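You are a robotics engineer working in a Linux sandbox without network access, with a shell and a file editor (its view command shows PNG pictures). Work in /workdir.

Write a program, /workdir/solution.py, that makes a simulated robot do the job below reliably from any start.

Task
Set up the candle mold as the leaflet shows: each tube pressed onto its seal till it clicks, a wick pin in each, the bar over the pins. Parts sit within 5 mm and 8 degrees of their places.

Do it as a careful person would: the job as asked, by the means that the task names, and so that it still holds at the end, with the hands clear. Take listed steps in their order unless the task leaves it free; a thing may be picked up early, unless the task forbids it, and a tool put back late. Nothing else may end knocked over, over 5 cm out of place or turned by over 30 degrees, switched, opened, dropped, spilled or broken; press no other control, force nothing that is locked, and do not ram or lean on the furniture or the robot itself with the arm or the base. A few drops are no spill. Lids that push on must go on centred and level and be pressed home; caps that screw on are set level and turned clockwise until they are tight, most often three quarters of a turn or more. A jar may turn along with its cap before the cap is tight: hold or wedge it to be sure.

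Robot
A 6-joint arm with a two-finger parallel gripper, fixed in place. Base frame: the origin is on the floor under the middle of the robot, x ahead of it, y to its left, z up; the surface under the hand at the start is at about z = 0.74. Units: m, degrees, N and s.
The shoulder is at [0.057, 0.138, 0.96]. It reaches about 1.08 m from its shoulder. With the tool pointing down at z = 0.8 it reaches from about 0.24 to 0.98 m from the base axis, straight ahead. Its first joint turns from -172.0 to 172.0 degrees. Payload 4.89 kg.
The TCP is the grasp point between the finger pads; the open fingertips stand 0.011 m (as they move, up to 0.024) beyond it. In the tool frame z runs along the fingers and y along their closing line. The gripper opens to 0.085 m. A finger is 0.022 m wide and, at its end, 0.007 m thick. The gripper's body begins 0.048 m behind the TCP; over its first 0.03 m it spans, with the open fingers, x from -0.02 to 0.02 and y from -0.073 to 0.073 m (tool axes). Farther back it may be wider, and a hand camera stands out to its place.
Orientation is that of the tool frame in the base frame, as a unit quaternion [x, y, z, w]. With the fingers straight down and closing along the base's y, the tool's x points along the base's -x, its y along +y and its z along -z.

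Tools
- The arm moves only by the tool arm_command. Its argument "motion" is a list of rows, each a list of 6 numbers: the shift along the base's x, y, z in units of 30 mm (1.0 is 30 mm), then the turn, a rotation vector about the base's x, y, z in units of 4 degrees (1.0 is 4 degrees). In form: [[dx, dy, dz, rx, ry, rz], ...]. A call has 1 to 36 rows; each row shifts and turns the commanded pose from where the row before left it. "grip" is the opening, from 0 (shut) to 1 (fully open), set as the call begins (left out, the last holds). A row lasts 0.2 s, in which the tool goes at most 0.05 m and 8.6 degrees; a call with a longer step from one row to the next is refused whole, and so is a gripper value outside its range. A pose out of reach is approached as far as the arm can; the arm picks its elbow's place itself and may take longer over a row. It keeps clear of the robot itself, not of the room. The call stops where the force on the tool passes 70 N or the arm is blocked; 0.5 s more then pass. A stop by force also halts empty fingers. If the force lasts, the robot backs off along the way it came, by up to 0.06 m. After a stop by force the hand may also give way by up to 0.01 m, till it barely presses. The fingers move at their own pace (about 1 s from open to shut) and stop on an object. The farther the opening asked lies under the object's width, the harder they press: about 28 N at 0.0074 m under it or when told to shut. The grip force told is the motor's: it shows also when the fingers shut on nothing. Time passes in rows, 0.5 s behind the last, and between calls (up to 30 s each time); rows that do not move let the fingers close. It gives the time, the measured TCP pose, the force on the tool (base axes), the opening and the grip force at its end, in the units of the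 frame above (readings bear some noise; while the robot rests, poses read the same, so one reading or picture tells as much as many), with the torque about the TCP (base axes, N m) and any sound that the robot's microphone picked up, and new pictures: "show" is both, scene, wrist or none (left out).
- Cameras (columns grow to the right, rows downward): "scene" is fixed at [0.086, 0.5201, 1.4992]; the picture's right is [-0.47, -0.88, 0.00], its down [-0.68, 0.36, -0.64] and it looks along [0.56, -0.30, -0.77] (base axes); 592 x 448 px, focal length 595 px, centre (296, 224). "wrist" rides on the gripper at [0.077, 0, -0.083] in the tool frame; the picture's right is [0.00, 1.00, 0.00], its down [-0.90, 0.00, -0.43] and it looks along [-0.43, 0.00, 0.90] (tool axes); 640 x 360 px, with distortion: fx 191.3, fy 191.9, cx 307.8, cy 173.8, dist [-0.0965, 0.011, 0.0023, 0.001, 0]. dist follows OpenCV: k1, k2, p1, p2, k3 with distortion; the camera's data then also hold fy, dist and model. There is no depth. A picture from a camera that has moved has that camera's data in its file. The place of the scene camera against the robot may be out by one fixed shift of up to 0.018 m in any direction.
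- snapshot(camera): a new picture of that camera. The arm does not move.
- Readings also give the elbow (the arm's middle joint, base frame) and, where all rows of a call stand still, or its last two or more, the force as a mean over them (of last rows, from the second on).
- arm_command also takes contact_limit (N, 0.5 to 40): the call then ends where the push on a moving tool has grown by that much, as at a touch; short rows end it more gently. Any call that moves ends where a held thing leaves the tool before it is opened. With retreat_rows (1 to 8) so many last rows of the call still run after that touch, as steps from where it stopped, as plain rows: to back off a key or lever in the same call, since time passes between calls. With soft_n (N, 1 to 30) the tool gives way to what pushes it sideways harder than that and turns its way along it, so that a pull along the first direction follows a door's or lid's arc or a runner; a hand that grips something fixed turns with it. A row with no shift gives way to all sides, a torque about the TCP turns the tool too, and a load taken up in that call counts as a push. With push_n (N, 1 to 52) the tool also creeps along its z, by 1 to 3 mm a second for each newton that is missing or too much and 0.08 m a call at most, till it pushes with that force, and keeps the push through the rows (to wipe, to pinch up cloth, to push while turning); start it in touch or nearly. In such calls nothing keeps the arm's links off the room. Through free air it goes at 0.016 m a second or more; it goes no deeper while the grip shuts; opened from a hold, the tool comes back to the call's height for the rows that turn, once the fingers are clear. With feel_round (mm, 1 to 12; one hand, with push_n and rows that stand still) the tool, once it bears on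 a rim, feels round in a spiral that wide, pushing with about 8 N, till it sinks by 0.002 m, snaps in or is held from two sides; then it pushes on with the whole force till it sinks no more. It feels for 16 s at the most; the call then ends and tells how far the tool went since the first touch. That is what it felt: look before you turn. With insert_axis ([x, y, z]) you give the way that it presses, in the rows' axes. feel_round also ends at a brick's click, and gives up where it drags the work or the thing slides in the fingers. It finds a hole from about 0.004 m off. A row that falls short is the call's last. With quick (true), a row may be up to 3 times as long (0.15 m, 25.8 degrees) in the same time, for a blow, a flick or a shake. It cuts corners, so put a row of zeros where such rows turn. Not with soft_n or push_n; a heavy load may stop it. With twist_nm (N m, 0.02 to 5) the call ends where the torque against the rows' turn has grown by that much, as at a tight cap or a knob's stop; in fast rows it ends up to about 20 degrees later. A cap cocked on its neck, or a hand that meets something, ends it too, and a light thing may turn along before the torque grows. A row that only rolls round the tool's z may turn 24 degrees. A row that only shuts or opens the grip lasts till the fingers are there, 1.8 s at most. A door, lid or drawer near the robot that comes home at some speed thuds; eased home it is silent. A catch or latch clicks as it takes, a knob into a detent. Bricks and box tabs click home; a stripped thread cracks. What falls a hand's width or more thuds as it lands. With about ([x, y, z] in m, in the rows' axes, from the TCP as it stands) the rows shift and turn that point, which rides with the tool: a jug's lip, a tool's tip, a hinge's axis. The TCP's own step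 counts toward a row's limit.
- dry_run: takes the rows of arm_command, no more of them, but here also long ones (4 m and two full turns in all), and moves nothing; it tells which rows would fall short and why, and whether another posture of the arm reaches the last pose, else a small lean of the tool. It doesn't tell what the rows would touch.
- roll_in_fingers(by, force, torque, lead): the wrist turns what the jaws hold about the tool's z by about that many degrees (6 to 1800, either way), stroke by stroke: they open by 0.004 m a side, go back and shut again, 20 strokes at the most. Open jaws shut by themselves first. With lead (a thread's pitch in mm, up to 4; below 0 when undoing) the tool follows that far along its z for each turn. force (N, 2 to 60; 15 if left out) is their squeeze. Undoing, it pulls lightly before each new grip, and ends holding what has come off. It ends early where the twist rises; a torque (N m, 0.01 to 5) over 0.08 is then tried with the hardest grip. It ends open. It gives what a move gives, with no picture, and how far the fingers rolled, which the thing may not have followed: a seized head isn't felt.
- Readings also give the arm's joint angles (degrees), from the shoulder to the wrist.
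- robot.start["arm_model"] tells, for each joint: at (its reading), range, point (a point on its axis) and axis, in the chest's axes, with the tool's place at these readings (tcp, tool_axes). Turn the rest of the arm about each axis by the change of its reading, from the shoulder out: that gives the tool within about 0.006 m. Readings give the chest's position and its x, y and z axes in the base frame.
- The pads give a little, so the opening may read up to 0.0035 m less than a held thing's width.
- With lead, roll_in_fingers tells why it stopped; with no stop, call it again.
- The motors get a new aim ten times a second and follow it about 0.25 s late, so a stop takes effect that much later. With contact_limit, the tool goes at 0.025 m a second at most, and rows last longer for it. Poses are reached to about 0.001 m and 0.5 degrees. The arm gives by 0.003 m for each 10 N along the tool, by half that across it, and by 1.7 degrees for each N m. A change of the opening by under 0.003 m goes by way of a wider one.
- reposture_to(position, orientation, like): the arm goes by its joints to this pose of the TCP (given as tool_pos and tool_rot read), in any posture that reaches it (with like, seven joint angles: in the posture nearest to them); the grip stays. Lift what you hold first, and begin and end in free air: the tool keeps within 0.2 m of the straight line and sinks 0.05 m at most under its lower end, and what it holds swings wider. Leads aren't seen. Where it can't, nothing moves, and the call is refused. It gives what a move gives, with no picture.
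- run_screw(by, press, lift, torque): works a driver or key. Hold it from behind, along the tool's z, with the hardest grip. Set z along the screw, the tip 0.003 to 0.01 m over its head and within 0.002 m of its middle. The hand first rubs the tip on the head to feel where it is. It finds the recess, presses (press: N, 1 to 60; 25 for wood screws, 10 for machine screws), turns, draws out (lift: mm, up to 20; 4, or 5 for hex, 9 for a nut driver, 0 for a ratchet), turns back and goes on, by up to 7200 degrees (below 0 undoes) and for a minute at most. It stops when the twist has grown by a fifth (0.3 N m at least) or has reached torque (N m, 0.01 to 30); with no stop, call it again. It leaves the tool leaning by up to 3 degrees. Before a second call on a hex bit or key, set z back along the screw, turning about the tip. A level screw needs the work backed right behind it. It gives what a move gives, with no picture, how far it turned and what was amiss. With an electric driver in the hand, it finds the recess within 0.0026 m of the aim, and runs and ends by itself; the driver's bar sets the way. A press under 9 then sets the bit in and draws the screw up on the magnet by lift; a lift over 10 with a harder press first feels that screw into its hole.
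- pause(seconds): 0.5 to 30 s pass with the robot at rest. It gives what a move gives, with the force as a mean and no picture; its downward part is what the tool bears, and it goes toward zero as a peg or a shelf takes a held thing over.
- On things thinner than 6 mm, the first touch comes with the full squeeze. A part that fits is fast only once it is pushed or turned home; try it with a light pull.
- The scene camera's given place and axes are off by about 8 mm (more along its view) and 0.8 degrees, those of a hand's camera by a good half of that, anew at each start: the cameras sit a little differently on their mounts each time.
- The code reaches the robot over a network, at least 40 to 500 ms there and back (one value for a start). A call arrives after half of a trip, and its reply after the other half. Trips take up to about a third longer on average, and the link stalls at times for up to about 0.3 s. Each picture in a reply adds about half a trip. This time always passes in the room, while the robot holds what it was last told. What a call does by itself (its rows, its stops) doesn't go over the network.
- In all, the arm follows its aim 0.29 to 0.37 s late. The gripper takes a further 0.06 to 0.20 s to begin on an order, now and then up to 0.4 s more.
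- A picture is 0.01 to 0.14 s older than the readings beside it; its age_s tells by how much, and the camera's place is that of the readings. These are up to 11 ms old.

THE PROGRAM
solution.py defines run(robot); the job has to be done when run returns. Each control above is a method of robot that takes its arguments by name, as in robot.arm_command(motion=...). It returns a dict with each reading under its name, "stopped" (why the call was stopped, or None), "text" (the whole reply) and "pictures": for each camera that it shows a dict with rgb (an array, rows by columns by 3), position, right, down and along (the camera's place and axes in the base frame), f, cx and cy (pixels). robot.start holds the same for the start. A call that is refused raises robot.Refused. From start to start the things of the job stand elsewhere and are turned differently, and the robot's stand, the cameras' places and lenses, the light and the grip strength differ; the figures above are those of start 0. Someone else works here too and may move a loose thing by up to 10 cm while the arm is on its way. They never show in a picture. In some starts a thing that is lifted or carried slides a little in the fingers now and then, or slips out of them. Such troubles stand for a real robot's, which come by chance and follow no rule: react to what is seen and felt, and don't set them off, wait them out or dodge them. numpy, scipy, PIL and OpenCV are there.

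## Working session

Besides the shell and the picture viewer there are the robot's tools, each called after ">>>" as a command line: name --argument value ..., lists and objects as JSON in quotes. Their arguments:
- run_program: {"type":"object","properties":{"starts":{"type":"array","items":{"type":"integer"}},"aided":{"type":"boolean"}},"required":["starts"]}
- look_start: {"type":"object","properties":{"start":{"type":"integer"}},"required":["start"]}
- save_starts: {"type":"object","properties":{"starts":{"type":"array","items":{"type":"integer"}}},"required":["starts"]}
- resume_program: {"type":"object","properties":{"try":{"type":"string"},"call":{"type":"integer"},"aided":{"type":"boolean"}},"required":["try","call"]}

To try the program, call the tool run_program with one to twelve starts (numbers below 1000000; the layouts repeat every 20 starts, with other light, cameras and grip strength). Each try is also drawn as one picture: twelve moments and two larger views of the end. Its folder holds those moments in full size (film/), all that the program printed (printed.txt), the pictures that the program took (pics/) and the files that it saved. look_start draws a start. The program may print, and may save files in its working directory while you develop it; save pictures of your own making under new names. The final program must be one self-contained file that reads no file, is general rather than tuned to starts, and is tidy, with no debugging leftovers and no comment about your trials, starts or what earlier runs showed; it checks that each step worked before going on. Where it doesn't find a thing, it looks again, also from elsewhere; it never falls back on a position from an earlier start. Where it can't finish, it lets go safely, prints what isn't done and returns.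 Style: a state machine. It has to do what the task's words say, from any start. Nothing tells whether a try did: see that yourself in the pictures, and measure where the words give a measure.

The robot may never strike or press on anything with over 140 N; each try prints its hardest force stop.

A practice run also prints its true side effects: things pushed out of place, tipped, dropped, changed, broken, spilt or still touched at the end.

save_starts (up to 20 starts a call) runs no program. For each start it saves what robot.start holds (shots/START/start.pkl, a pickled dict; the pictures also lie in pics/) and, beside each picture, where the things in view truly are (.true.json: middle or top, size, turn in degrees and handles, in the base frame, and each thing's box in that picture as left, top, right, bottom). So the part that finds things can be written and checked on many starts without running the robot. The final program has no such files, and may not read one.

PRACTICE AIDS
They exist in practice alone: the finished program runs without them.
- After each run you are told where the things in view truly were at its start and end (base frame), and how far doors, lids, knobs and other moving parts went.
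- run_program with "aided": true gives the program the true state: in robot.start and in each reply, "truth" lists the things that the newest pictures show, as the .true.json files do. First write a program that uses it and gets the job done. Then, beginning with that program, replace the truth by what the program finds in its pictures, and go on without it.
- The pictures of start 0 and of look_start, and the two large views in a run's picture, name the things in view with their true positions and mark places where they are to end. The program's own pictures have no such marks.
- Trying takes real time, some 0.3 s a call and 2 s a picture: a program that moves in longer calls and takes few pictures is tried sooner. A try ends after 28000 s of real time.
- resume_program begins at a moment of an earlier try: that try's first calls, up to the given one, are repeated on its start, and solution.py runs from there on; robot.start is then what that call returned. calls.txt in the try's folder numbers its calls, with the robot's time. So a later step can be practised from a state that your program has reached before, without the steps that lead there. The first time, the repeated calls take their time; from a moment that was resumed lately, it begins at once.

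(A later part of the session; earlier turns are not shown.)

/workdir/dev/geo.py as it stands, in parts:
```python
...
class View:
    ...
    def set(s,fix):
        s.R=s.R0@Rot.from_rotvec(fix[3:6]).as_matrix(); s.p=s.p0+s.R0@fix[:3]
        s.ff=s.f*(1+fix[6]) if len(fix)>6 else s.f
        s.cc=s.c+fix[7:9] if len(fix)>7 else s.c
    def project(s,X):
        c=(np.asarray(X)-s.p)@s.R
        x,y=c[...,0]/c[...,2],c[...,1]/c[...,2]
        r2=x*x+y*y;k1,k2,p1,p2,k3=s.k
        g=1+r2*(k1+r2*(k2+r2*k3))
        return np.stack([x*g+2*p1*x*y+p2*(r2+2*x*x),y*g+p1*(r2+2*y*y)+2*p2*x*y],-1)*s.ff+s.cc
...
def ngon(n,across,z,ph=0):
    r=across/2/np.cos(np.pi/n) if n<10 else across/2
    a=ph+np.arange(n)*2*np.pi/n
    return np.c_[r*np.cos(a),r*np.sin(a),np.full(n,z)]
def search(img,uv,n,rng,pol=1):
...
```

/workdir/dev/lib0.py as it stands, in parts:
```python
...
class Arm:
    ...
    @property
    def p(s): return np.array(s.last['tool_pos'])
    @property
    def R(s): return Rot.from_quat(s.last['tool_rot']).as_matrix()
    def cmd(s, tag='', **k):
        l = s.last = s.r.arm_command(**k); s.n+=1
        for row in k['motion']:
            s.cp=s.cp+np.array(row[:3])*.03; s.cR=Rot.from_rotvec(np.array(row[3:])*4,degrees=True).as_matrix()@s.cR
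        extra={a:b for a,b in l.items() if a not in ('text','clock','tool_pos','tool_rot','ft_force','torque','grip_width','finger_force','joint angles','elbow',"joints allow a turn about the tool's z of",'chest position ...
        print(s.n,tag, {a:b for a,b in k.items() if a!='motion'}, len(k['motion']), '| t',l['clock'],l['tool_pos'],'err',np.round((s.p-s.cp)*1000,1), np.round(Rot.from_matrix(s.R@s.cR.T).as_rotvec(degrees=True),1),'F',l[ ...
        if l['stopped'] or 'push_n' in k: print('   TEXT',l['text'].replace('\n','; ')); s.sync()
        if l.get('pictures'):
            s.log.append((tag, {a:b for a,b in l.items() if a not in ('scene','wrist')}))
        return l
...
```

View /workdir/v/b.png

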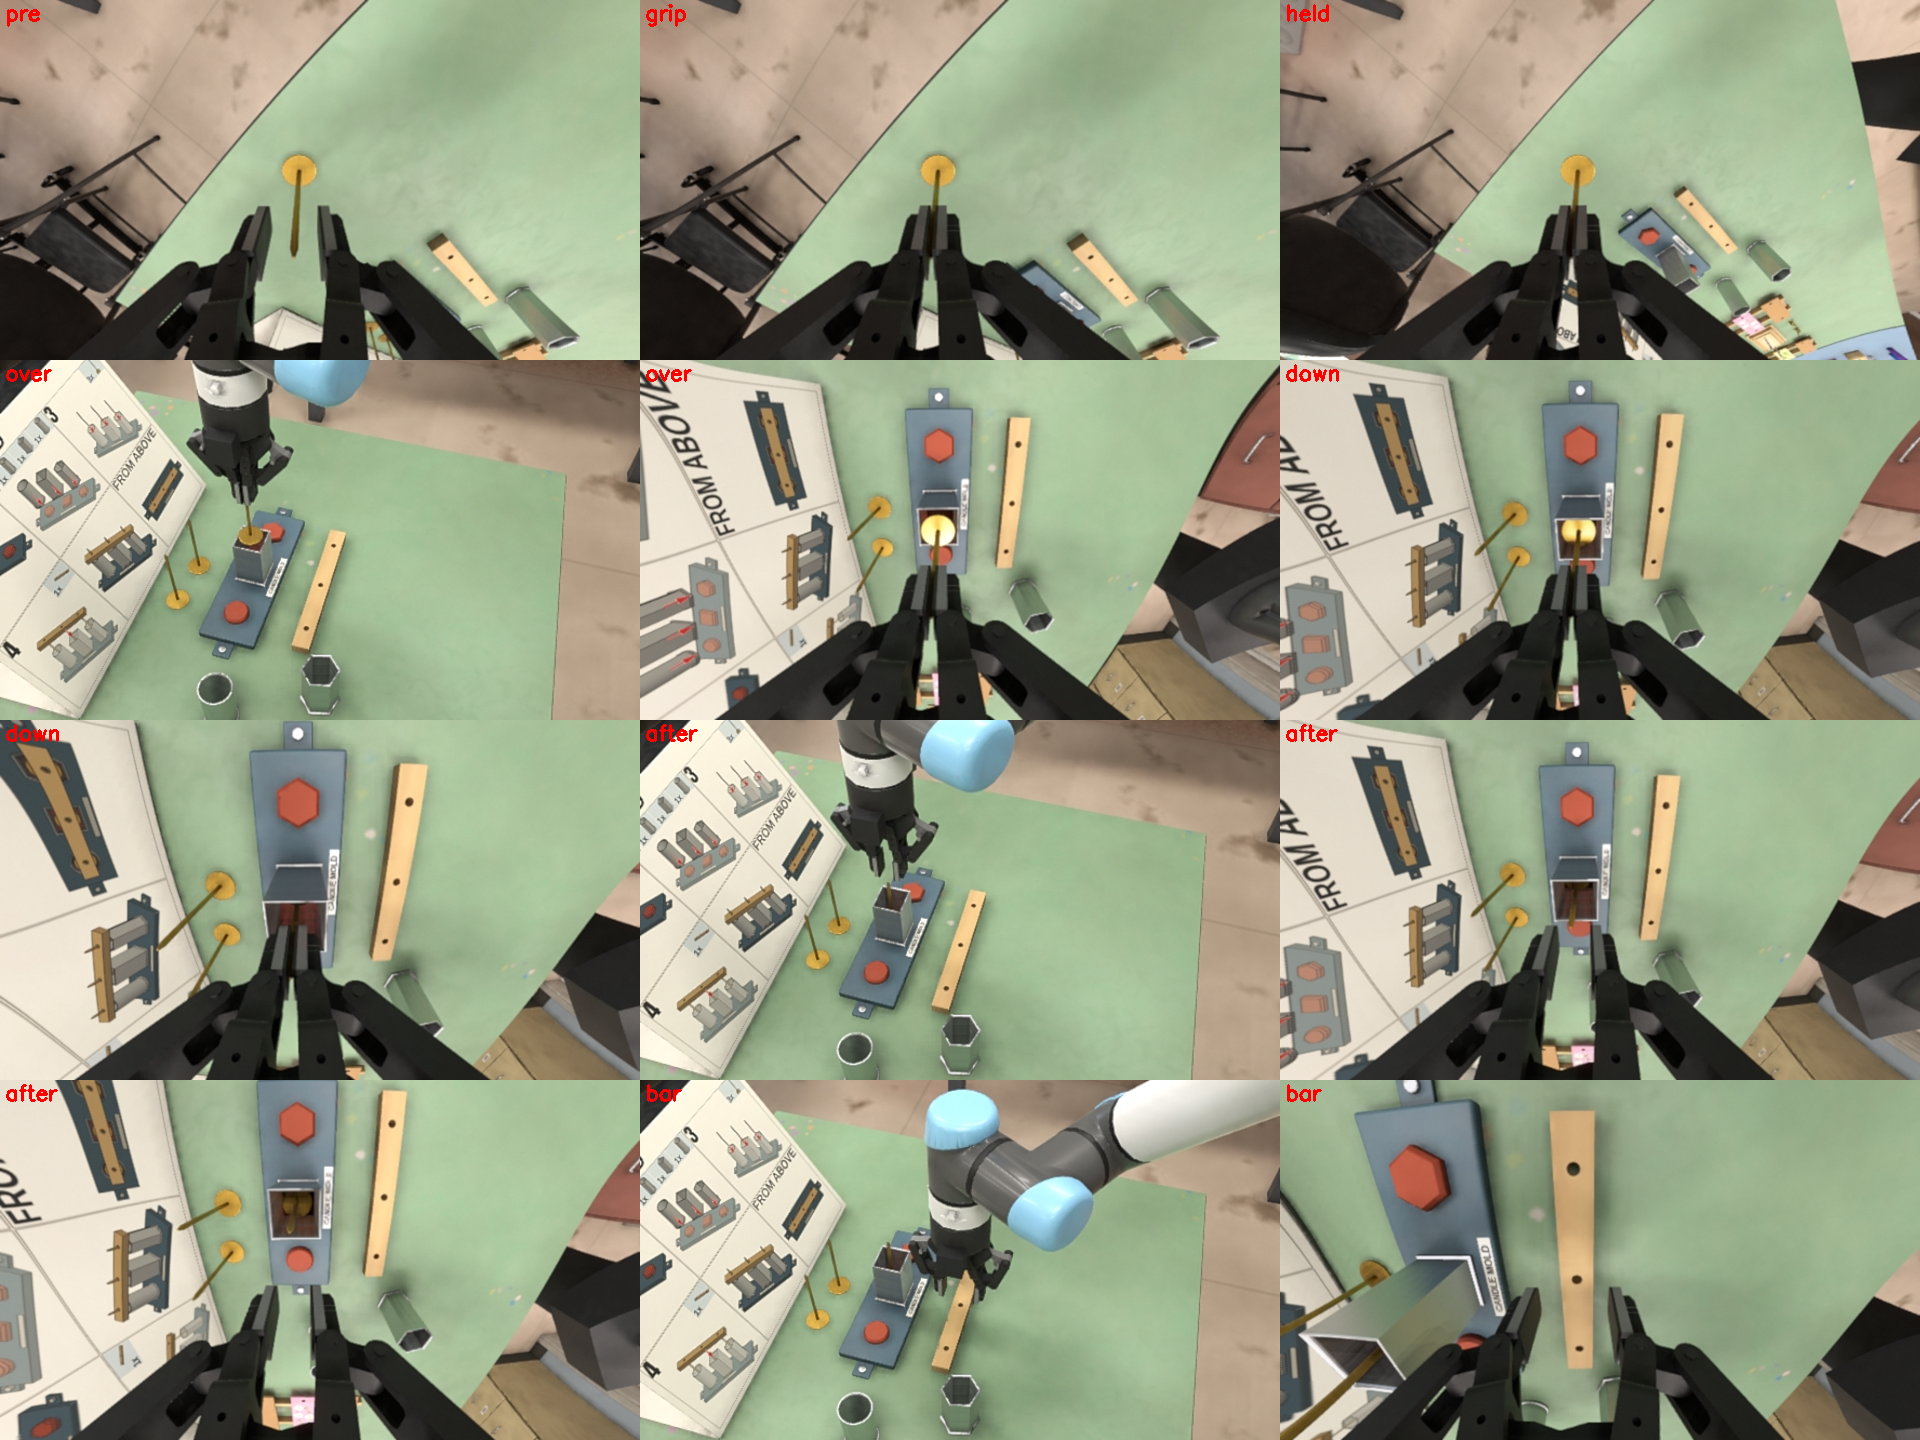

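View /workdir/v/c.png

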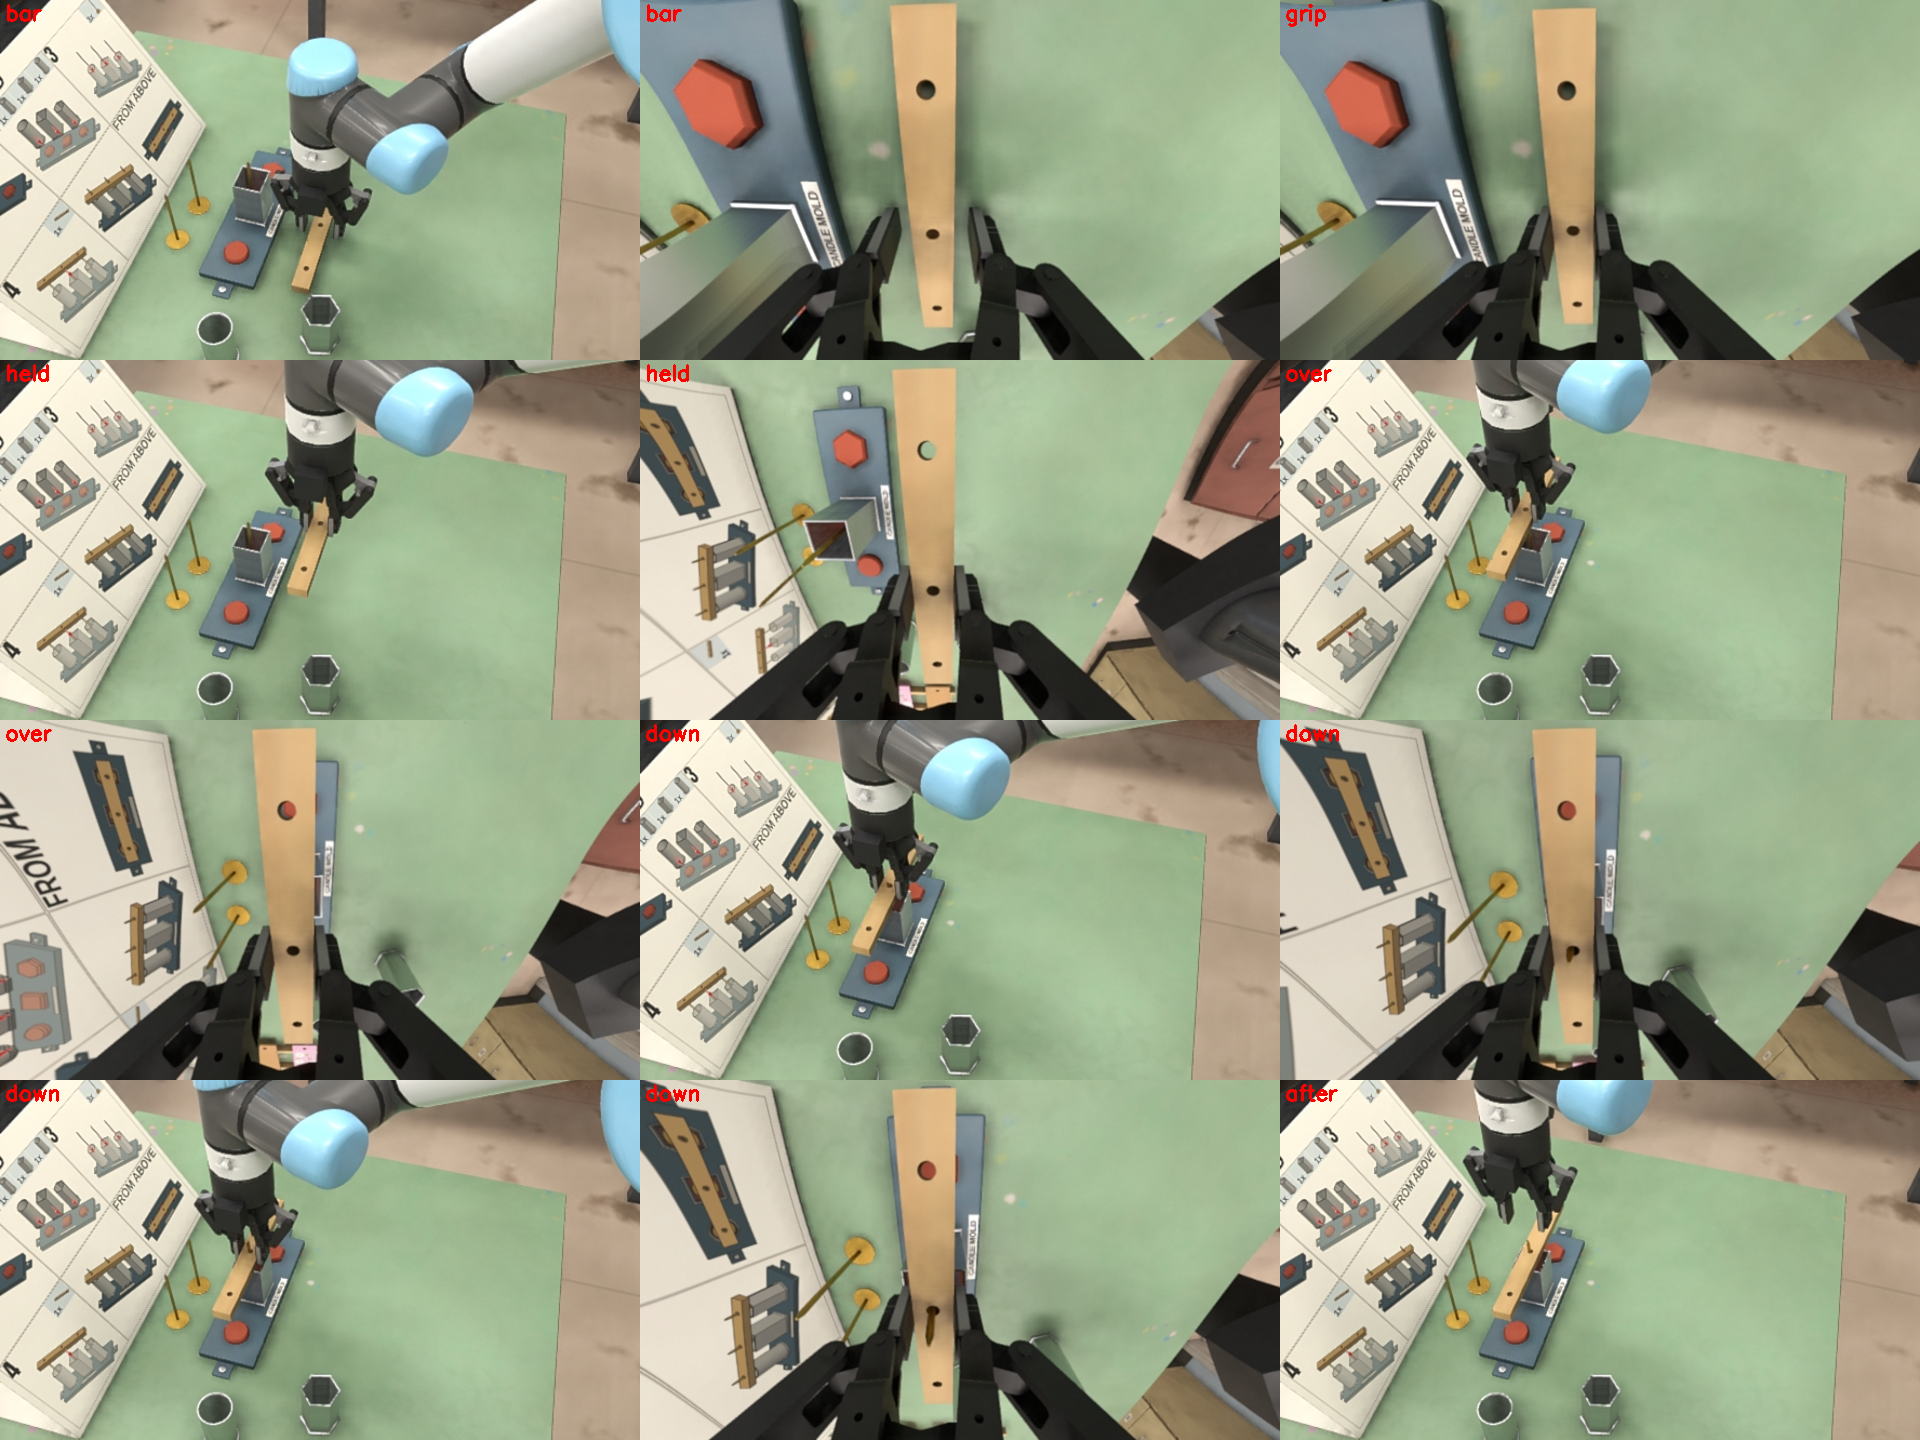

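```bash
cd /workdir; cat > dev/ba2.py <<'EOF'
import sys; sys.path.insert(0,'dev')
from geo import *; import pickle
np.set_printoptions(suppress=True,linewidth=200)
L=pickle.load(open('dev/all0.pkl','rb'))
V=[View(l[1]['pictures']['wrist']) for l in L if l[0]=='base']
def world(q,X): return X@Rot.from_euler('z',q[2]).as_matrix().T+[q[0],q[1],q[3]]
def solids(g):
    sp,top,out,hh,H=g[:5]
    S=[np.vstack([ngon(n,top,0,ph),ngon(n,out,-hh,ph),ngon(n,out,-H,ph)])+[x,0,0] for n,ph,x in((32,0,-sp),(4,np.pi/4,0),(6,0,sp))]
    lx,ly,lw,lh=g[5:9]
    S.append(np.array([[lx+a*lw/2,ly+b*lh/2,-H] for a,b in ((1,1),(-1,1),(-1,-1),(1,-1))]))
    pw,ph=g[9:11]
    S.append(np.array([[a*pw/2,b*ph/2,z] for a,b in ((1,1),(-1,1),(-1,-1),(1,-1)) for z in (-H-.001,-.02)]))
    return S
g0=np.array([0.075,0.032,0.0365,0.004,0.008, 0,-0.031,0.072,0.011,0.232,0.078])
for free in (0,1):
  x=np.r_[0.6249,0.3364,-0.7863,0.76, g0, 0.0085,-0.0031,0.0076,0.0039,0.0078,0.0076,0,0,0,0.]
  for rng in (3,2,2,2):
    obs=[]
    for v in V:
        v.set(x[15:24]); 
        for k,S in enumerate(solids(x[4:15])):
            img=[v.rgb[...,2]-.35*v.rgb[...,0]]*3+[-v.rgb[...,1],v.rgb[...,1]-.95*v.rgb[...,2]]; img=img[k]
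            uv=v.project(world(x[:4],S)); 
            c=(world(x[:4],S)-v.p)@v.R; h=cv2.convexHull((c[:,:2]/c[:,2:]*200).astype(np.float32),returnPoints=False).ravel()
            I=[];J=[];T=[];N=[]
            for a,b in zip(h,np.roll(h,-1)):
                d=uv[b]-uv[a];l=np.linalg.norm(d)
                if k<3 and k>0 and l<6: continue
                ts=[.5] if l<6 else np.linspace(2/l,1-2/l,int(l/(2 if k<4 else 5)))
                for t in ts: I.append(a);J.append(b);T.append(t);N.append([d[1]/l,-d[0]/l])
            T=np.array(T)[:,None];N=np.array(N);P=v.project(world(x[:4],S[I]*(1-T)+S[J]*T))
            o,st=search(img,P,N,rng,1); ok=(st>6)&(P[:,1]>4)
            obs.append((v,k,np.array(I)[ok],np.array(J)[ok],T[ok],N[ok],o[ok]))
    def res(x,split=False):
        Ss=solids(x[4:15]);r=[]
        for v in V: v.set(x[15:24])
        for v,k,I,J,T,N,o in obs:
            S=Ss[k]
            r.append(((v.project(world(x[:4],S[I]*(1-T)+S[J]*T))-o)*N).sum(1)+(x[24] if k<3 else 0))
        if split: return r
        return np.r_[np.concatenate(r),x[15:18]/.01,x[18:21]/.01,(x[4:15]-g0)/.002,x[21:24]/(np.array([.05,5,5]) if free else 1e-6)]
    x=least_squares(res,x,loss='soft_l1',f_scale=.2,x_scale='jac').x
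  print(np.round(x[:4],4),np.round(x[4:15],4),np.round(x[15:],4),np.median(abs(res(x))))
  print(np.array([np.median(abs(r)) for r in res(x,True)]).reshape(-1,5).round(2).T)
  if not free: pickle.dump(x[15:21],open('dev/fix0.pkl','wb'))
EOF
time python3 dev/ba2.py
```

```text
[ 0.6249  0.3361 -0.7856  0.7619] [ 0.0751  0.0242  0.0349  0.0055  0.0109 -0.     -0.033   0.0709  0.01    0.2339  0.0791] [ 0.0084 -0.0037  0.0074  0.0013  0.0082  0.0074  0.     -0.     -0.      0.0572] 0.12182805923404283
[[0.16 0.08 0.16 0.1  0.16 0.29 0.15 0.12 0.16 0.17 0.12]
 [0.14 0.07 0.11 0.14 0.1  0.08 0.09 0.11 0.1  0.11 0.15]
 [0.11 0.1  0.09 0.08 0.05 0.05 0.17 0.13 0.07 0.07 0.07]
 [0.22 0.12 0.14 0.19 0.17 0.25 0.08 0.19 0.11 0.14 0.09]
 [0.1  0.18 0.12 0.16 0.12 0.16 0.17 0.19 0.19 0.2  0.12]]
[ 0.6249  0.3361 -0.7854  0.7613] [ 0.0753  0.0244  0.0351  0.0053  0.0107 -0.     -0.0331  0.0711  0.01    0.2347  0.0793] [ 0.0083 -0.0042  0.0078  0.0064  0.006   0.0072 -0.0019 -0.5012 -1.3034  0.0135] 0.12053855879801377
[[0.17 0.1  0.16 0.11 0.12 0.23 0.15 0.11 0.15 0.16 0.14]
 [0.09 0.07 0.13 0.12 0.09 0.09 0.09 0.09 0.1  0.09 0.13]
 [0.14 0.13 0.1  0.06 0.06 0.05 0.14 0.14 0.06 0.06 0.08]
 [0.23 0.11 0.15 0.18 0.17 0.25 0.07 0.18 0.11 0.14 0.09]
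 [0.12 0.15 0.14 0.14 0.11 0.13 0.14 0.17 0.19 0.2  0.12]]
real	0m15.184s
user	0m18.679s
sys	0m1.356s
```

```bash
cd /workdir; mkdir -p src; cat > src/a_core.py <<'EOF'
"""Sets up the candle mold: a tube on each seal, a wick pin in each tube, the bar over the pins.

The hand camera is first calibrated on the mold's base. Each part is then found by fitting its
outline to the pictures, gripped where a model of the hand has room, measured again in the
fingers, set in its place by touch, and checked in a new picture.
Units are metres, degrees and newtons; poses are 4 x 4 matrices in the robot's base frame.
"""
import itertools
from dataclasses import dataclass

import cv2
import numpy as np
from scipy.ndimage import gaussian_filter1d, map_coordinates, maximum_filter
from scipy.spatial.transform import Rotation

# The kit. A part's frame lies in the middle of its underside, with z up.
TABLE_Z = 0.74
PLATE = (0.234, 0.079, 0.012)
LABEL = (0.071, 0.010, -0.033)
SEAL_PITCH, SEAL_WIDTH, SEAL_HEIGHT = 0.075, 0.035, 0.008
SHAPES = ("round", "square", "six-sided")
SIDES = {"round": 32, "square": 4, "six-sided": 6}
TUBE_WIDTH, TUBE_HEIGHT, RIM_WIDTH, FLANGE_WIDTH = 0.040, 0.075, 0.0385, 0.042
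PIN_HEIGHT, FOOT_WIDTH, FOOT_HEIGHT, ROD_WIDTH = 0.104, 0.033, 0.002, 0.004
BAR = (0.210, 0.024, 0.014)
HOLE_WIDTH = 0.007
LEAFLET = (0.420, 0.193, 0.265)
LEAFLET_LEAN = 0.134

UP = np.array([0.0, 0.0, 1.0])
TOOL_DOWN = np.diag([-1.0, 1.0, -1.0])


# ---------------------------------------------------------------- poses

def turn(vector):
    """The rotation matrix of a rotation vector in degrees."""
    return Rotation.from_rotvec(vector, degrees=True).as_matrix()


def turn_between(start, end):
    return Rotation.from_matrix(end[:3, :3] @ start[:3, :3].T).as_rotvec(degrees=True)


def make_pose(position, rotation=np.eye(3)):
    pose = np.eye(4)
    pose[:3, :3], pose[:3, 3] = rotation, position
    return pose


def upright(position, yaw=0.0):
    return make_pose(position, turn(UP * yaw))


def tool_pose(position, yaw, pitch=0.0):
    """Fingers down; a positive pitch swings the camera's side of the hand up."""
    return make_pose(position, turn(UP * yaw) @ TOOL_DOWN @ turn([0, pitch, 0]))


def shifted(pose, shift):
    return make_pose(pose[:3, 3] + shift, pose[:3, :3])


def at_height(pose, z):
    return shifted(pose, UP * (z - pose[2, 3]))


def apply(pose, points):
    return np.asarray(points) @ pose[:3, :3].T + pose[:3, 3]


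def inverse(pose):
    return make_pose(-pose[:3, :3].T @ pose[:3, 3], pose[:3, :3].T)


def yaw_of(pose):
    return np.degrees(np.arctan2(pose[1, 0], pose[0, 0]))


def tilt_of(pose):
    return np.degrees(np.arccos(np.clip(pose[2, 2], -1, 1)))


def wrap(angle, period=360.0):
    return (angle + period / 2) % period - period / 2


def apart(a, b):
    """The level distance between two poses."""
    return np.linalg.norm(a[:2, 3] - b[:2, 3])


def unit(vectors):
    return vectors / np.maximum(np.linalg.norm(vectors, axis=-1, keepdims=True), 1e-12)


def polygon(sides, width, z):
    """The corners of a regular polygon with flats facing along y, this wide across them."""
    angles = np.pi / 2 + (np.arange(sides) + 0.5) * 2 * np.pi / sides
    radius = width / 2 / np.cos(np.pi / sides)
    return np.c_[radius * np.cos(angles), radius * np.sin(angles), np.full(sides, z)]


def rectangle(length, width, z):
    return np.array([[1, 1, 0], [-1, 1, 0], [-1, -1, 0], [1, -1, 0]]) * [length / 2, width / 2, 0] + UP * z


# ---------------------------------------------------------------- the hand and the arm

def finger_reach(opening):
    """How far the fingertips stand beyond the TCP."""
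    return np.sqrt(0.0575 ** 2 - (opening / 2 - 0.0057) ** 2) - 0.033


def hand_spheres(opening, with_body=True):
    """Spheres (x, y, z, radius) in the tool frame that fill the gripper at this opening."""
    half, tip = opening / 2, finger_reach(opening)
    knuckle = 0.8 * (1 - opening / 0.085) - 0.13
    inner, outer = (half + 0.0075, tip - 0.0445), (half + 0.0255, tip - 0.051)
    crank = (0.0306 + 0.0318 * np.cos(knuckle), -0.0835 + 0.0318 * np.sin(knuckle))
    links = [((half + 0.0037, tip - 0.0037), (half + 0.0037, tip - 0.036), 0.0037, 0.011),
             ((half + 0.0090, tip - 0.0220), inner, 0.005, 0.011),
             ((half + 0.0090, tip - 0.0360), outer, 0.006, 0.0135),
             (outer, crank, 0.007, 0.0135),
             (crank, (0.0306, -0.0835), 0.008, 0.0135),
             (inner, (0.0132, -0.0775), 0.006, 0.0195)]
    spheres = []
    for start, end, radius, width in links:
        count = int(np.linalg.norm(np.subtract(end, start)) / (1.2 * radius)) + 2
        for (y, z), x, side in itertools.product(np.linspace(start, end, count), (-1, 0, 1), (-1, 1)):
            spheres.append((x * (width - radius), side * y, z, radius))
    spheres += [(x, y, -0.078, 0.014) for x in (-0.014, 0, 0.014) for y in (-0.024, -0.008, 0.008, 0.024)]
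    if with_body:
        spheres += [(0, 0, z, 0.042) for z in np.arange(-0.105, -0.29, -0.025)]
        spheres += [(x, y, z, 0.017) for x, z in ((0.050, -0.115), (0.070, -0.100), (0.092, -0.092))
                    for y in (-0.012, 0.012)]
    return np.array(spheres)


class Kinematics:
    """The arm's elbow-up posture for tool poses: whether it exists, and where the links lie."""
    UPPER_ARM, FOREARM, SIDE, WRIST, HAND = 0.425, 0.392, 0.134, 0.100, 0.242

    def __init__(self, start):
        self.shoulder = np.add(start["chest position"], start["arm_model"]["point"][0])

    def solve(self, poses):
        """For each pose: whether it is reached, the first and last joint's angle, the links' spheres."""
        poses = np.asarray(poses).reshape(-1, 4, 4)
        tool_x, tool_z = poses[:, :3, 0], poses[:, :3, 2]
        centre = poses[:, :3, 3] - self.HAND * tool_z
        offset = centre - self.shoulder
        radius = np.hypot(offset[:, 0], offset[:, 1])
        swing = np.arctan2(offset[:, 1], offset[:, 0]) - np.arcsin(np.minimum(self.SIDE / radius, 1))
        side = np.c_[-np.sin(swing), np.cos(swing), 0 * swing]
        forward = unit(np.cross(tool_z, side))
        wrist = centre - self.WRIST * forward - self.SIDE * side
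        span = np.linalg.norm(wrist - self.shoulder, axis=1, keepdims=True)
        along = unit(wrist - self.shoulder)
        foot = (span ** 2 + self.UPPER_ARM ** 2 - self.FOREARM ** 2) / (2 * span)
        rise = np.sqrt(np.maximum(self.UPPER_ARM ** 2 - foot ** 2, 0))
        elbow = self.shoulder + foot * along + rise * np.cross(along, side)
        roll = np.degrees(np.arctan2((np.cross(-forward, tool_x) * tool_z).sum(1), -(forward * tool_x).sum(1)))
        reached = ((span[:, 0] < self.UPPER_ARM + self.FOREARM - 0.012) & (span[:, 0] > 0.2) & (radius > 0.27)
                   & (np.abs(roll) < 165) & (np.abs((tool_z * side).sum(1)) < 0.85))
        links = [(centre, centre - (self.WRIST + 0.02) * forward, 0.043, 4),
                 (wrist + self.SIDE * side, wrist - 0.015 * side, 0.043, 5),
                 (wrist, elbow, 0.047, 10),
                 (elbow + 0.138 * side, self.shoulder + 0.138 * side, 0.062, 8)]
        spheres = [np.c_[a + t * (b - a), np.full(len(a), r)] for a, b, r, n in links for t in np.linspace(0, 1, n)]
        return reached, np.degrees(swing), roll, np.stack(spheres, 1)


# ---------------------------------------------------------------- pictures

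class View:
    """One picture with its camera, colour-balanced on the table."""
    TABLE_COLOUR = np.array([160.0, 190.0, 150.0], np.float32)

    def __init__(self, picture, correction=np.zeros(6), tool=None, opening=0.085):
        axes = np.array([picture["right"], picture["down"], picture["along"]]).T
        self.given = make_pose(picture["position"], Rotation.from_matrix(axes).as_matrix())
        self.focal = np.array([picture["f"], picture.get("fy", picture["f"])])
        self.centre = np.array([picture["cx"], picture["cy"]]) - 0.5
        self.distortion = np.array(picture.get("dist", np.zeros(5)), float)
        self.tool, self.opening = tool, opening
        rgb = picture["rgb"].astype(np.float32)
        green = rgb[..., 1] > 1.05 * np.maximum(rgb[..., 0], rgb[..., 2]) + 3
        if green.mean() > 0.03:
            rgb *= self.TABLE_COLOUR / np.percentile(rgb[green], 60, axis=0).astype(np.float32)
        self.rgb = rgb
        self.correct(correction)

    def correct(self, correction):
        """Applies a correction of the camera's place: a shift and a turn in its own axes."""
        self.pose = self.given @ make_pose(correction[:3], turn(correction[3:]))
        self.eye = self.pose[:3, 3]
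        self.clear = np.zeros(self.rgb.shape[:2], np.uint8)
        self.clear[3:-3, 3:-3] = 1
        if self.tool is not None:
            spheres = hand_spheres(self.opening, with_body=False)
            centres = apply(self.tool, spheres[:, :3])
            for pixel, radius in zip(self.project(centres), spheres[:, 3] * self.scale(centres)):
                cv2.circle(self.clear, np.round(pixel).astype(int), int(radius + 2), 0, -1)

    def project(self, points):
        local = (np.asarray(points) - self.eye) @ self.pose[:3, :3]
        depth = np.maximum(local[..., 2], 1e-3)
        x, y = local[..., 0] / depth, local[..., 1] / depth
        k1, k2, p1, p2, k3 = self.distortion
        r2 = np.minimum(x * x + y * y, 9.0)
        gain = 1 + r2 * (k1 + r2 * (k2 + r2 * k3))
        pixels = np.stack([x * gain + 2 * p1 * x * y + p2 * (r2 + 2 * x * x),
                           y * gain + p1 * (r2 + 2 * y * y) + 2 * p2 * x * y], -1)
        return np.where((r2 < 9.0)[..., None], pixels * self.focal + self.centre, -1e3)

    def scale(self, points):
        """Pixels a metre at these points."""
        return self.focal[0] / np.maximum((np.asarray(points) - self.eye) @ self.pose[:3, 2], 0.02)

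    def on_plane(self, pixels, z):
        """Where the pixels' rays meet a level plane; not a number where they miss it."""
        matrix = np.array([[self.focal[0], 0, self.centre[0]], [0, self.focal[1], self.centre[1]], [0, 0, 1]])
        flat = cv2.undistortPointsIter(np.array(pixels, float).reshape(-1, 1, 2), matrix, self.distortion,
                                       None, None, (cv2.TERM_CRITERIA_COUNT, 30, 0)).reshape(-1, 2)
        rays = np.c_[flat, np.ones(len(flat))] @ self.pose[:3, :3].T
        return self.eye + rays * ((z - self.eye[2]) / np.where(rays[:, 2] < -0.05, rays[:, 2], np.nan))[:, None]

    def shows(self, pixels):
        """Which pixels lie in the picture and are not hidden by the fingers."""
        height, width = self.clear.shape
        index = np.round(pixels).astype(int)
        return self.clear[np.clip(index[..., 1], 0, height - 1), np.clip(index[..., 0], 0, width - 1)] > 0

    def colours(self, pixels):
        return np.stack([map_coordinates(self.rgb[..., c], [pixels[..., 1], pixels[..., 0]], order=1, mode="nearest")
                         for c in range(3)], -1)


def is_red(rgb):
    return (rgb[..., 0] > 1.55 * rgb[..., 1]) & (rgb[..., 0] > 1.6 * rgb[..., 2]) & (rgb[..., 0] > 70)


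def is_blue(rgb):
    return (rgb[..., 2] > 1.08 * rgb[..., 0]) & (rgb[..., 2] > 0.92 * rgb[..., 1])


def is_table(rgb):
    return (rgb[..., 1] > 1.08 * rgb[..., 0]) & (rgb[..., 1] > 1.13 * rgb[..., 2]) & (rgb[..., 1] > 70)


def find_base(view):
    """The base's rough pose, from three red seals in a row on a blue plate on the table, or None."""
    top = TABLE_Z + PLATE[2] + SEAL_HEIGHT / 2
    count, _, stats, pixels = cv2.connectedComponentsWithStats(is_red(view.rgb).astype(np.uint8))
    spots = [(point, area) for point, area in zip(view.on_plane(pixels, top), stats[:, cv2.CC_STAT_AREA])
             if area > 25 and 0.25 < area / (SEAL_WIDTH * view.scale(point)) ** 2 < 1.8]
    plate = np.array([[x, y, PLATE[2]] for x in (-0.105, -0.0375, 0.0375, 0.105) for y in (-0.02, 0, 0.02)])
    around = np.array([[x, y, 0] for x in np.linspace(-0.12, 0.12, 9) for y in (-0.065, 0.06)])
    label = np.array([[x, LABEL[2] + y, PLATE[2]] for x in np.linspace(-0.03, 0.03, 9) for y in (-0.003, 0, 0.003)])
    best, best_score = None, 1.0
    for (a, _), (b, _), (c, _) in itertools.permutations(spots, 3):
        if abs(np.linalg.norm(c - a) / (2 * SEAL_PITCH) - 1) > 0.12 or np.linalg.norm((a + c) / 2 - b) > 0.007:
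            continue
        pose = at_height(upright((a + b + c) / 3, np.degrees(np.arctan2(c[1] - a[1], c[0] - a[0]))), TABLE_Z)
        on_plate, on_table, on_label = (view.colours(view.project(apply(pose, p))) for p in (plate, around, label))
        score = is_blue(on_plate).mean() + is_table(on_table).mean() + on_label[:, 0].mean() / 500
        if is_blue(on_plate).mean() > 0.5 and is_table(on_table).mean() > 0.4 and score > best_score:
            best, best_score = pose, score
    return best
EOF
cat > dev/t_base.py <<'EOF'
import sys,pickle,json; sys.path.insert(0,'src')
from a_core import *
np.set_printoptions(suppress=True,linewidth=200,precision=3)
import PIL.Image
im=np.full((900,1400,3),255,np.uint8)
def px(p): return (int(700+p[0]*1400),int(450-p[1]*1400))
for i in range(20):
    s=pickle.load(open(f'shots/{i}/start.pkl','rb'))
    v=View(s['pictures']['scene']); b=find_base(v)
    T=make_pose(s['tool_pos'],Rotation.from_quat(s['tool_rot']).as_matrix())
    w=find_base(View(s['pictures']['wrist'],tool=T))
    K=Kinematics(s); r=K.solve(T)
    print(i,b[:2,3],round(yaw_of(b)),None if w is None else (w[:2,3],round(yaw_of(w))),'robot',apply(inverse(b),[0.06,0,0])[:2],'tool',apply(inverse(b),s['tool_pos'])[:2],r[1],r[2],s['joint angles'][0::6],r[3][0,18,:3],s['elbow'])
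    for t in json.load(open(f'shots/{i}/pics/000_scene.true.json'))['things']:
        p=apply(inverse(b),t['centre']); n=t['name']
        if 'pin' in n and 'wick' in n: cv2.circle(im,px(p),8,(0,180,255),-1)
        elif 'tube' in n: cv2.circle(im,px(p),25,(80,80,80),1)
        elif 'bar' in n:
            a=np.radians(t['yaw']-yaw_of(b));d=np.array([np.cos(a),np.sin(a),0])*.105
            cv2.line(im,px(p-d),px(p+d),(0,0,255),2); cv2.putText(im,str(i),px(p),0,.6,(255,0,0),2)
        elif 'leaflet' in n: print('    leaflet',p,wrap(t['yaw']-yaw_of(b)))
        else: cv2.circle(im,px(p),4,(255,0,255),-1)
cv2.rectangle(im,px([-.117,-.04]),px([.117,.04]),(255,0,0),2)
for x in np.arange(-.5,.51,.1): cv2.line(im,px([x,-.4]),px([x,.4]),(200,200,200),1);cv2.line(im,px([-.5,x]),px([.5,x]),(200,200,200),1)
cv2.imwrite('v/a.png',im)
EOF
python3 dev/t_base.py
```

```text
0 [0.62  0.338] -45 (array([0.626, 0.328]), -45) robot [-0.16  -0.635] tool [ 0.125 -0.147] [1.204] [1.204] [1.2, 1.2] [0.131 0.002 1.379] [0.1318, 0.0085, 1.377]
1 [0.592 0.381] -45 (array([0.592, 0.371]), -45) robot [-0.11  -0.645] tool [ 0.054 -0.157] [11.587] [11.587] [11.6, 11.6] [0.092 0.007 1.384] [0.0907, 0.0138, 1.3854]
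    leaflet [-0.013  0.235  0.133] -1.3311215114032393
2 [0.618 0.432] -45 (array([0.63 , 0.409]), -45) robot [-0.089 -0.7  ] tool [-0.083 -0.162] [29.968] [29.968] [30.0, 29.9] [0.095 0.02  1.383] [0.0913, 0.0263, 1.3824]
3 [0.218 0.698] 0 (array([0.249, 0.675]), 0) robot [-0.16  -0.698] tool [-0.187 -0.144] [79.025] [79.025] [79.0, 79.1] [0.071 0.058 1.381] [0.0631, 0.058, 1.384]
4 [0.742 0.334] -45 (array([0.762, 0.329]), -44) robot [-0.241 -0.72 ] tool [-0.144 -0.313] [12.496] [12.496] [12.5, 12.5] [-0.009 -0.015  1.379] [-0.0122, -0.0097, 1.3808]
5 [0.614 0.325] -45 (array([0.621, 0.342]), -45) robot [-0.166 -0.62 ] tool [ 0.065 -0.111] [7.039] [7.039] [7.0, 7.0] [0.114 0.006 1.381] [0.1148, 0.0153, 1.3813]
6 [0.623 0.324] -44 (array([0.619, 0.337]), -45) robot [-0.18  -0.624] tool [-0.316 -0.234] [46.219] [46.219] [46.2, 46.2] [ 0.01  -0.053  1.379] [0.0016, -0.0468, 1.3785]
7 [0.735 0.252] -46 None robot [-0.29 -0.66] tool [-0.531 -0.221] [57.425] [57.425] [57.4, 57.4] [0.071 0.017 1.384] [0.0616, 0.0195, 1.3847]
8 [0.716 0.324] -45 (array([0.743, 0.302]), -45) robot [-0.231 -0.694] tool [-0.189 -0.253] [21.553] [21.553] [21.5, 21.5] [ 0.006 -0.021  1.381] [0.0043, -0.0171, 1.3815]
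9 [0.699 0.289] -46 (array([0.701, 0.258]), -44) robot [-0.238 -0.66 ] tool [-0.445 -0.183] [52.776] [52.661] [52.7, 52.7] [0.078 0.023 1.384] [0.0718, 0.0248, 1.3829]
10 [0.587 0.053] 89 (array([0.614, 0.052]), 90) robot [-0.065  0.526] tool [0.066 0.041] [-1.606] [-1.606] [-1.6, -1.6] [ 0.065 -0.     1.385] [0.068, 0.0065, 1.3867]
    leaflet [-0.022  0.208  0.133] 0.22950569612021354
11 [0.628 0.331] -44 (array([0.625, 0.332]), -45) robot [-0.175 -0.633] tool [-0.071 -0.052] [22.459] [22.459] [22.4, 22.4] [0.149 0.037 1.374] [0.145, 0.0442, 1.374]
    leaflet [-0.023  0.274  0.133] -1.6630573770098636
12 [0.636 0.417] -46 (array([0.627, 0.411]), -46) robot [-0.104 -0.704] tool [-0.041 -0.19 ] [22.236] [22.236] [22.2, 22.2] [0.089 0.012 1.384] [0.0865, 0.0196, 1.3826]
13 [ 0.656 -0.436] -136 (array([ 0.653, -0.452]), -136) robot [ 0.12  -0.729] tool [ 0.269 -0.213] [-76.095] [-76.095] [-76.1, -76.1] [ 0.068 -0.031  1.384] [0.0763, -0.0295, 1.3833]
14 [0.723 0.302] -44 None robot [-0.268 -0.678] tool [-0.449 -0.156] [51.191] [51.191] [51.2, 51.2] [0.102 0.052 1.38 ] [0.0952, 0.0529, 1.38]
15 [0.666 0.298] -45 (array([0.66 , 0.303]), -46) robot [-0.223 -0.637] tool [ 0.148 -0.288] [-16.459] [-16.574] [-16.5, -16.5] [ 0.075 -0.005  1.385] [0.0749, 0.0022, 1.3865]
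16 [0.214 0.686] 0 (array([0.254, 0.686]), 0) robot [-0.156 -0.685] tool [ 0.137 -0.298] [37.034] [37.034] [37.0, 37.0] [ 0.045 -0.012  1.384] [0.0426, -0.0045, 1.3853]
17 [0.575 0.694] 0 (array([0.55 , 0.664]), 1) robot [-0.518 -0.692] tool [-0.115 -0.415] [18.877] [18.877] [18.9, 18.9] [ 0.051 -0.003  1.385] [0.0473, 0.0036, 1.3838]
18 [0.635 0.324] -45 (array([0.632, 0.341]), -45) robot [-0.172 -0.637] tool [ 0.125 -0.355] [-20.994] [-21.109] [-21.0, -21.1] [-0.016  0.029  1.377] [-0.0113, 0.0339, 1.3791]
19 [0.587 0.379] -45 (array([0.588, 0.376]), -43) robot [-0.107 -0.64 ] tool [-0.242 -0.084] [45.321] [45.321] [45.3, 45.3] [0.123 0.064 1.375] [0.1189, 0.0691, 1.3749]
    leaflet [0.054 0.214 0.133] 1.796881194981438
```

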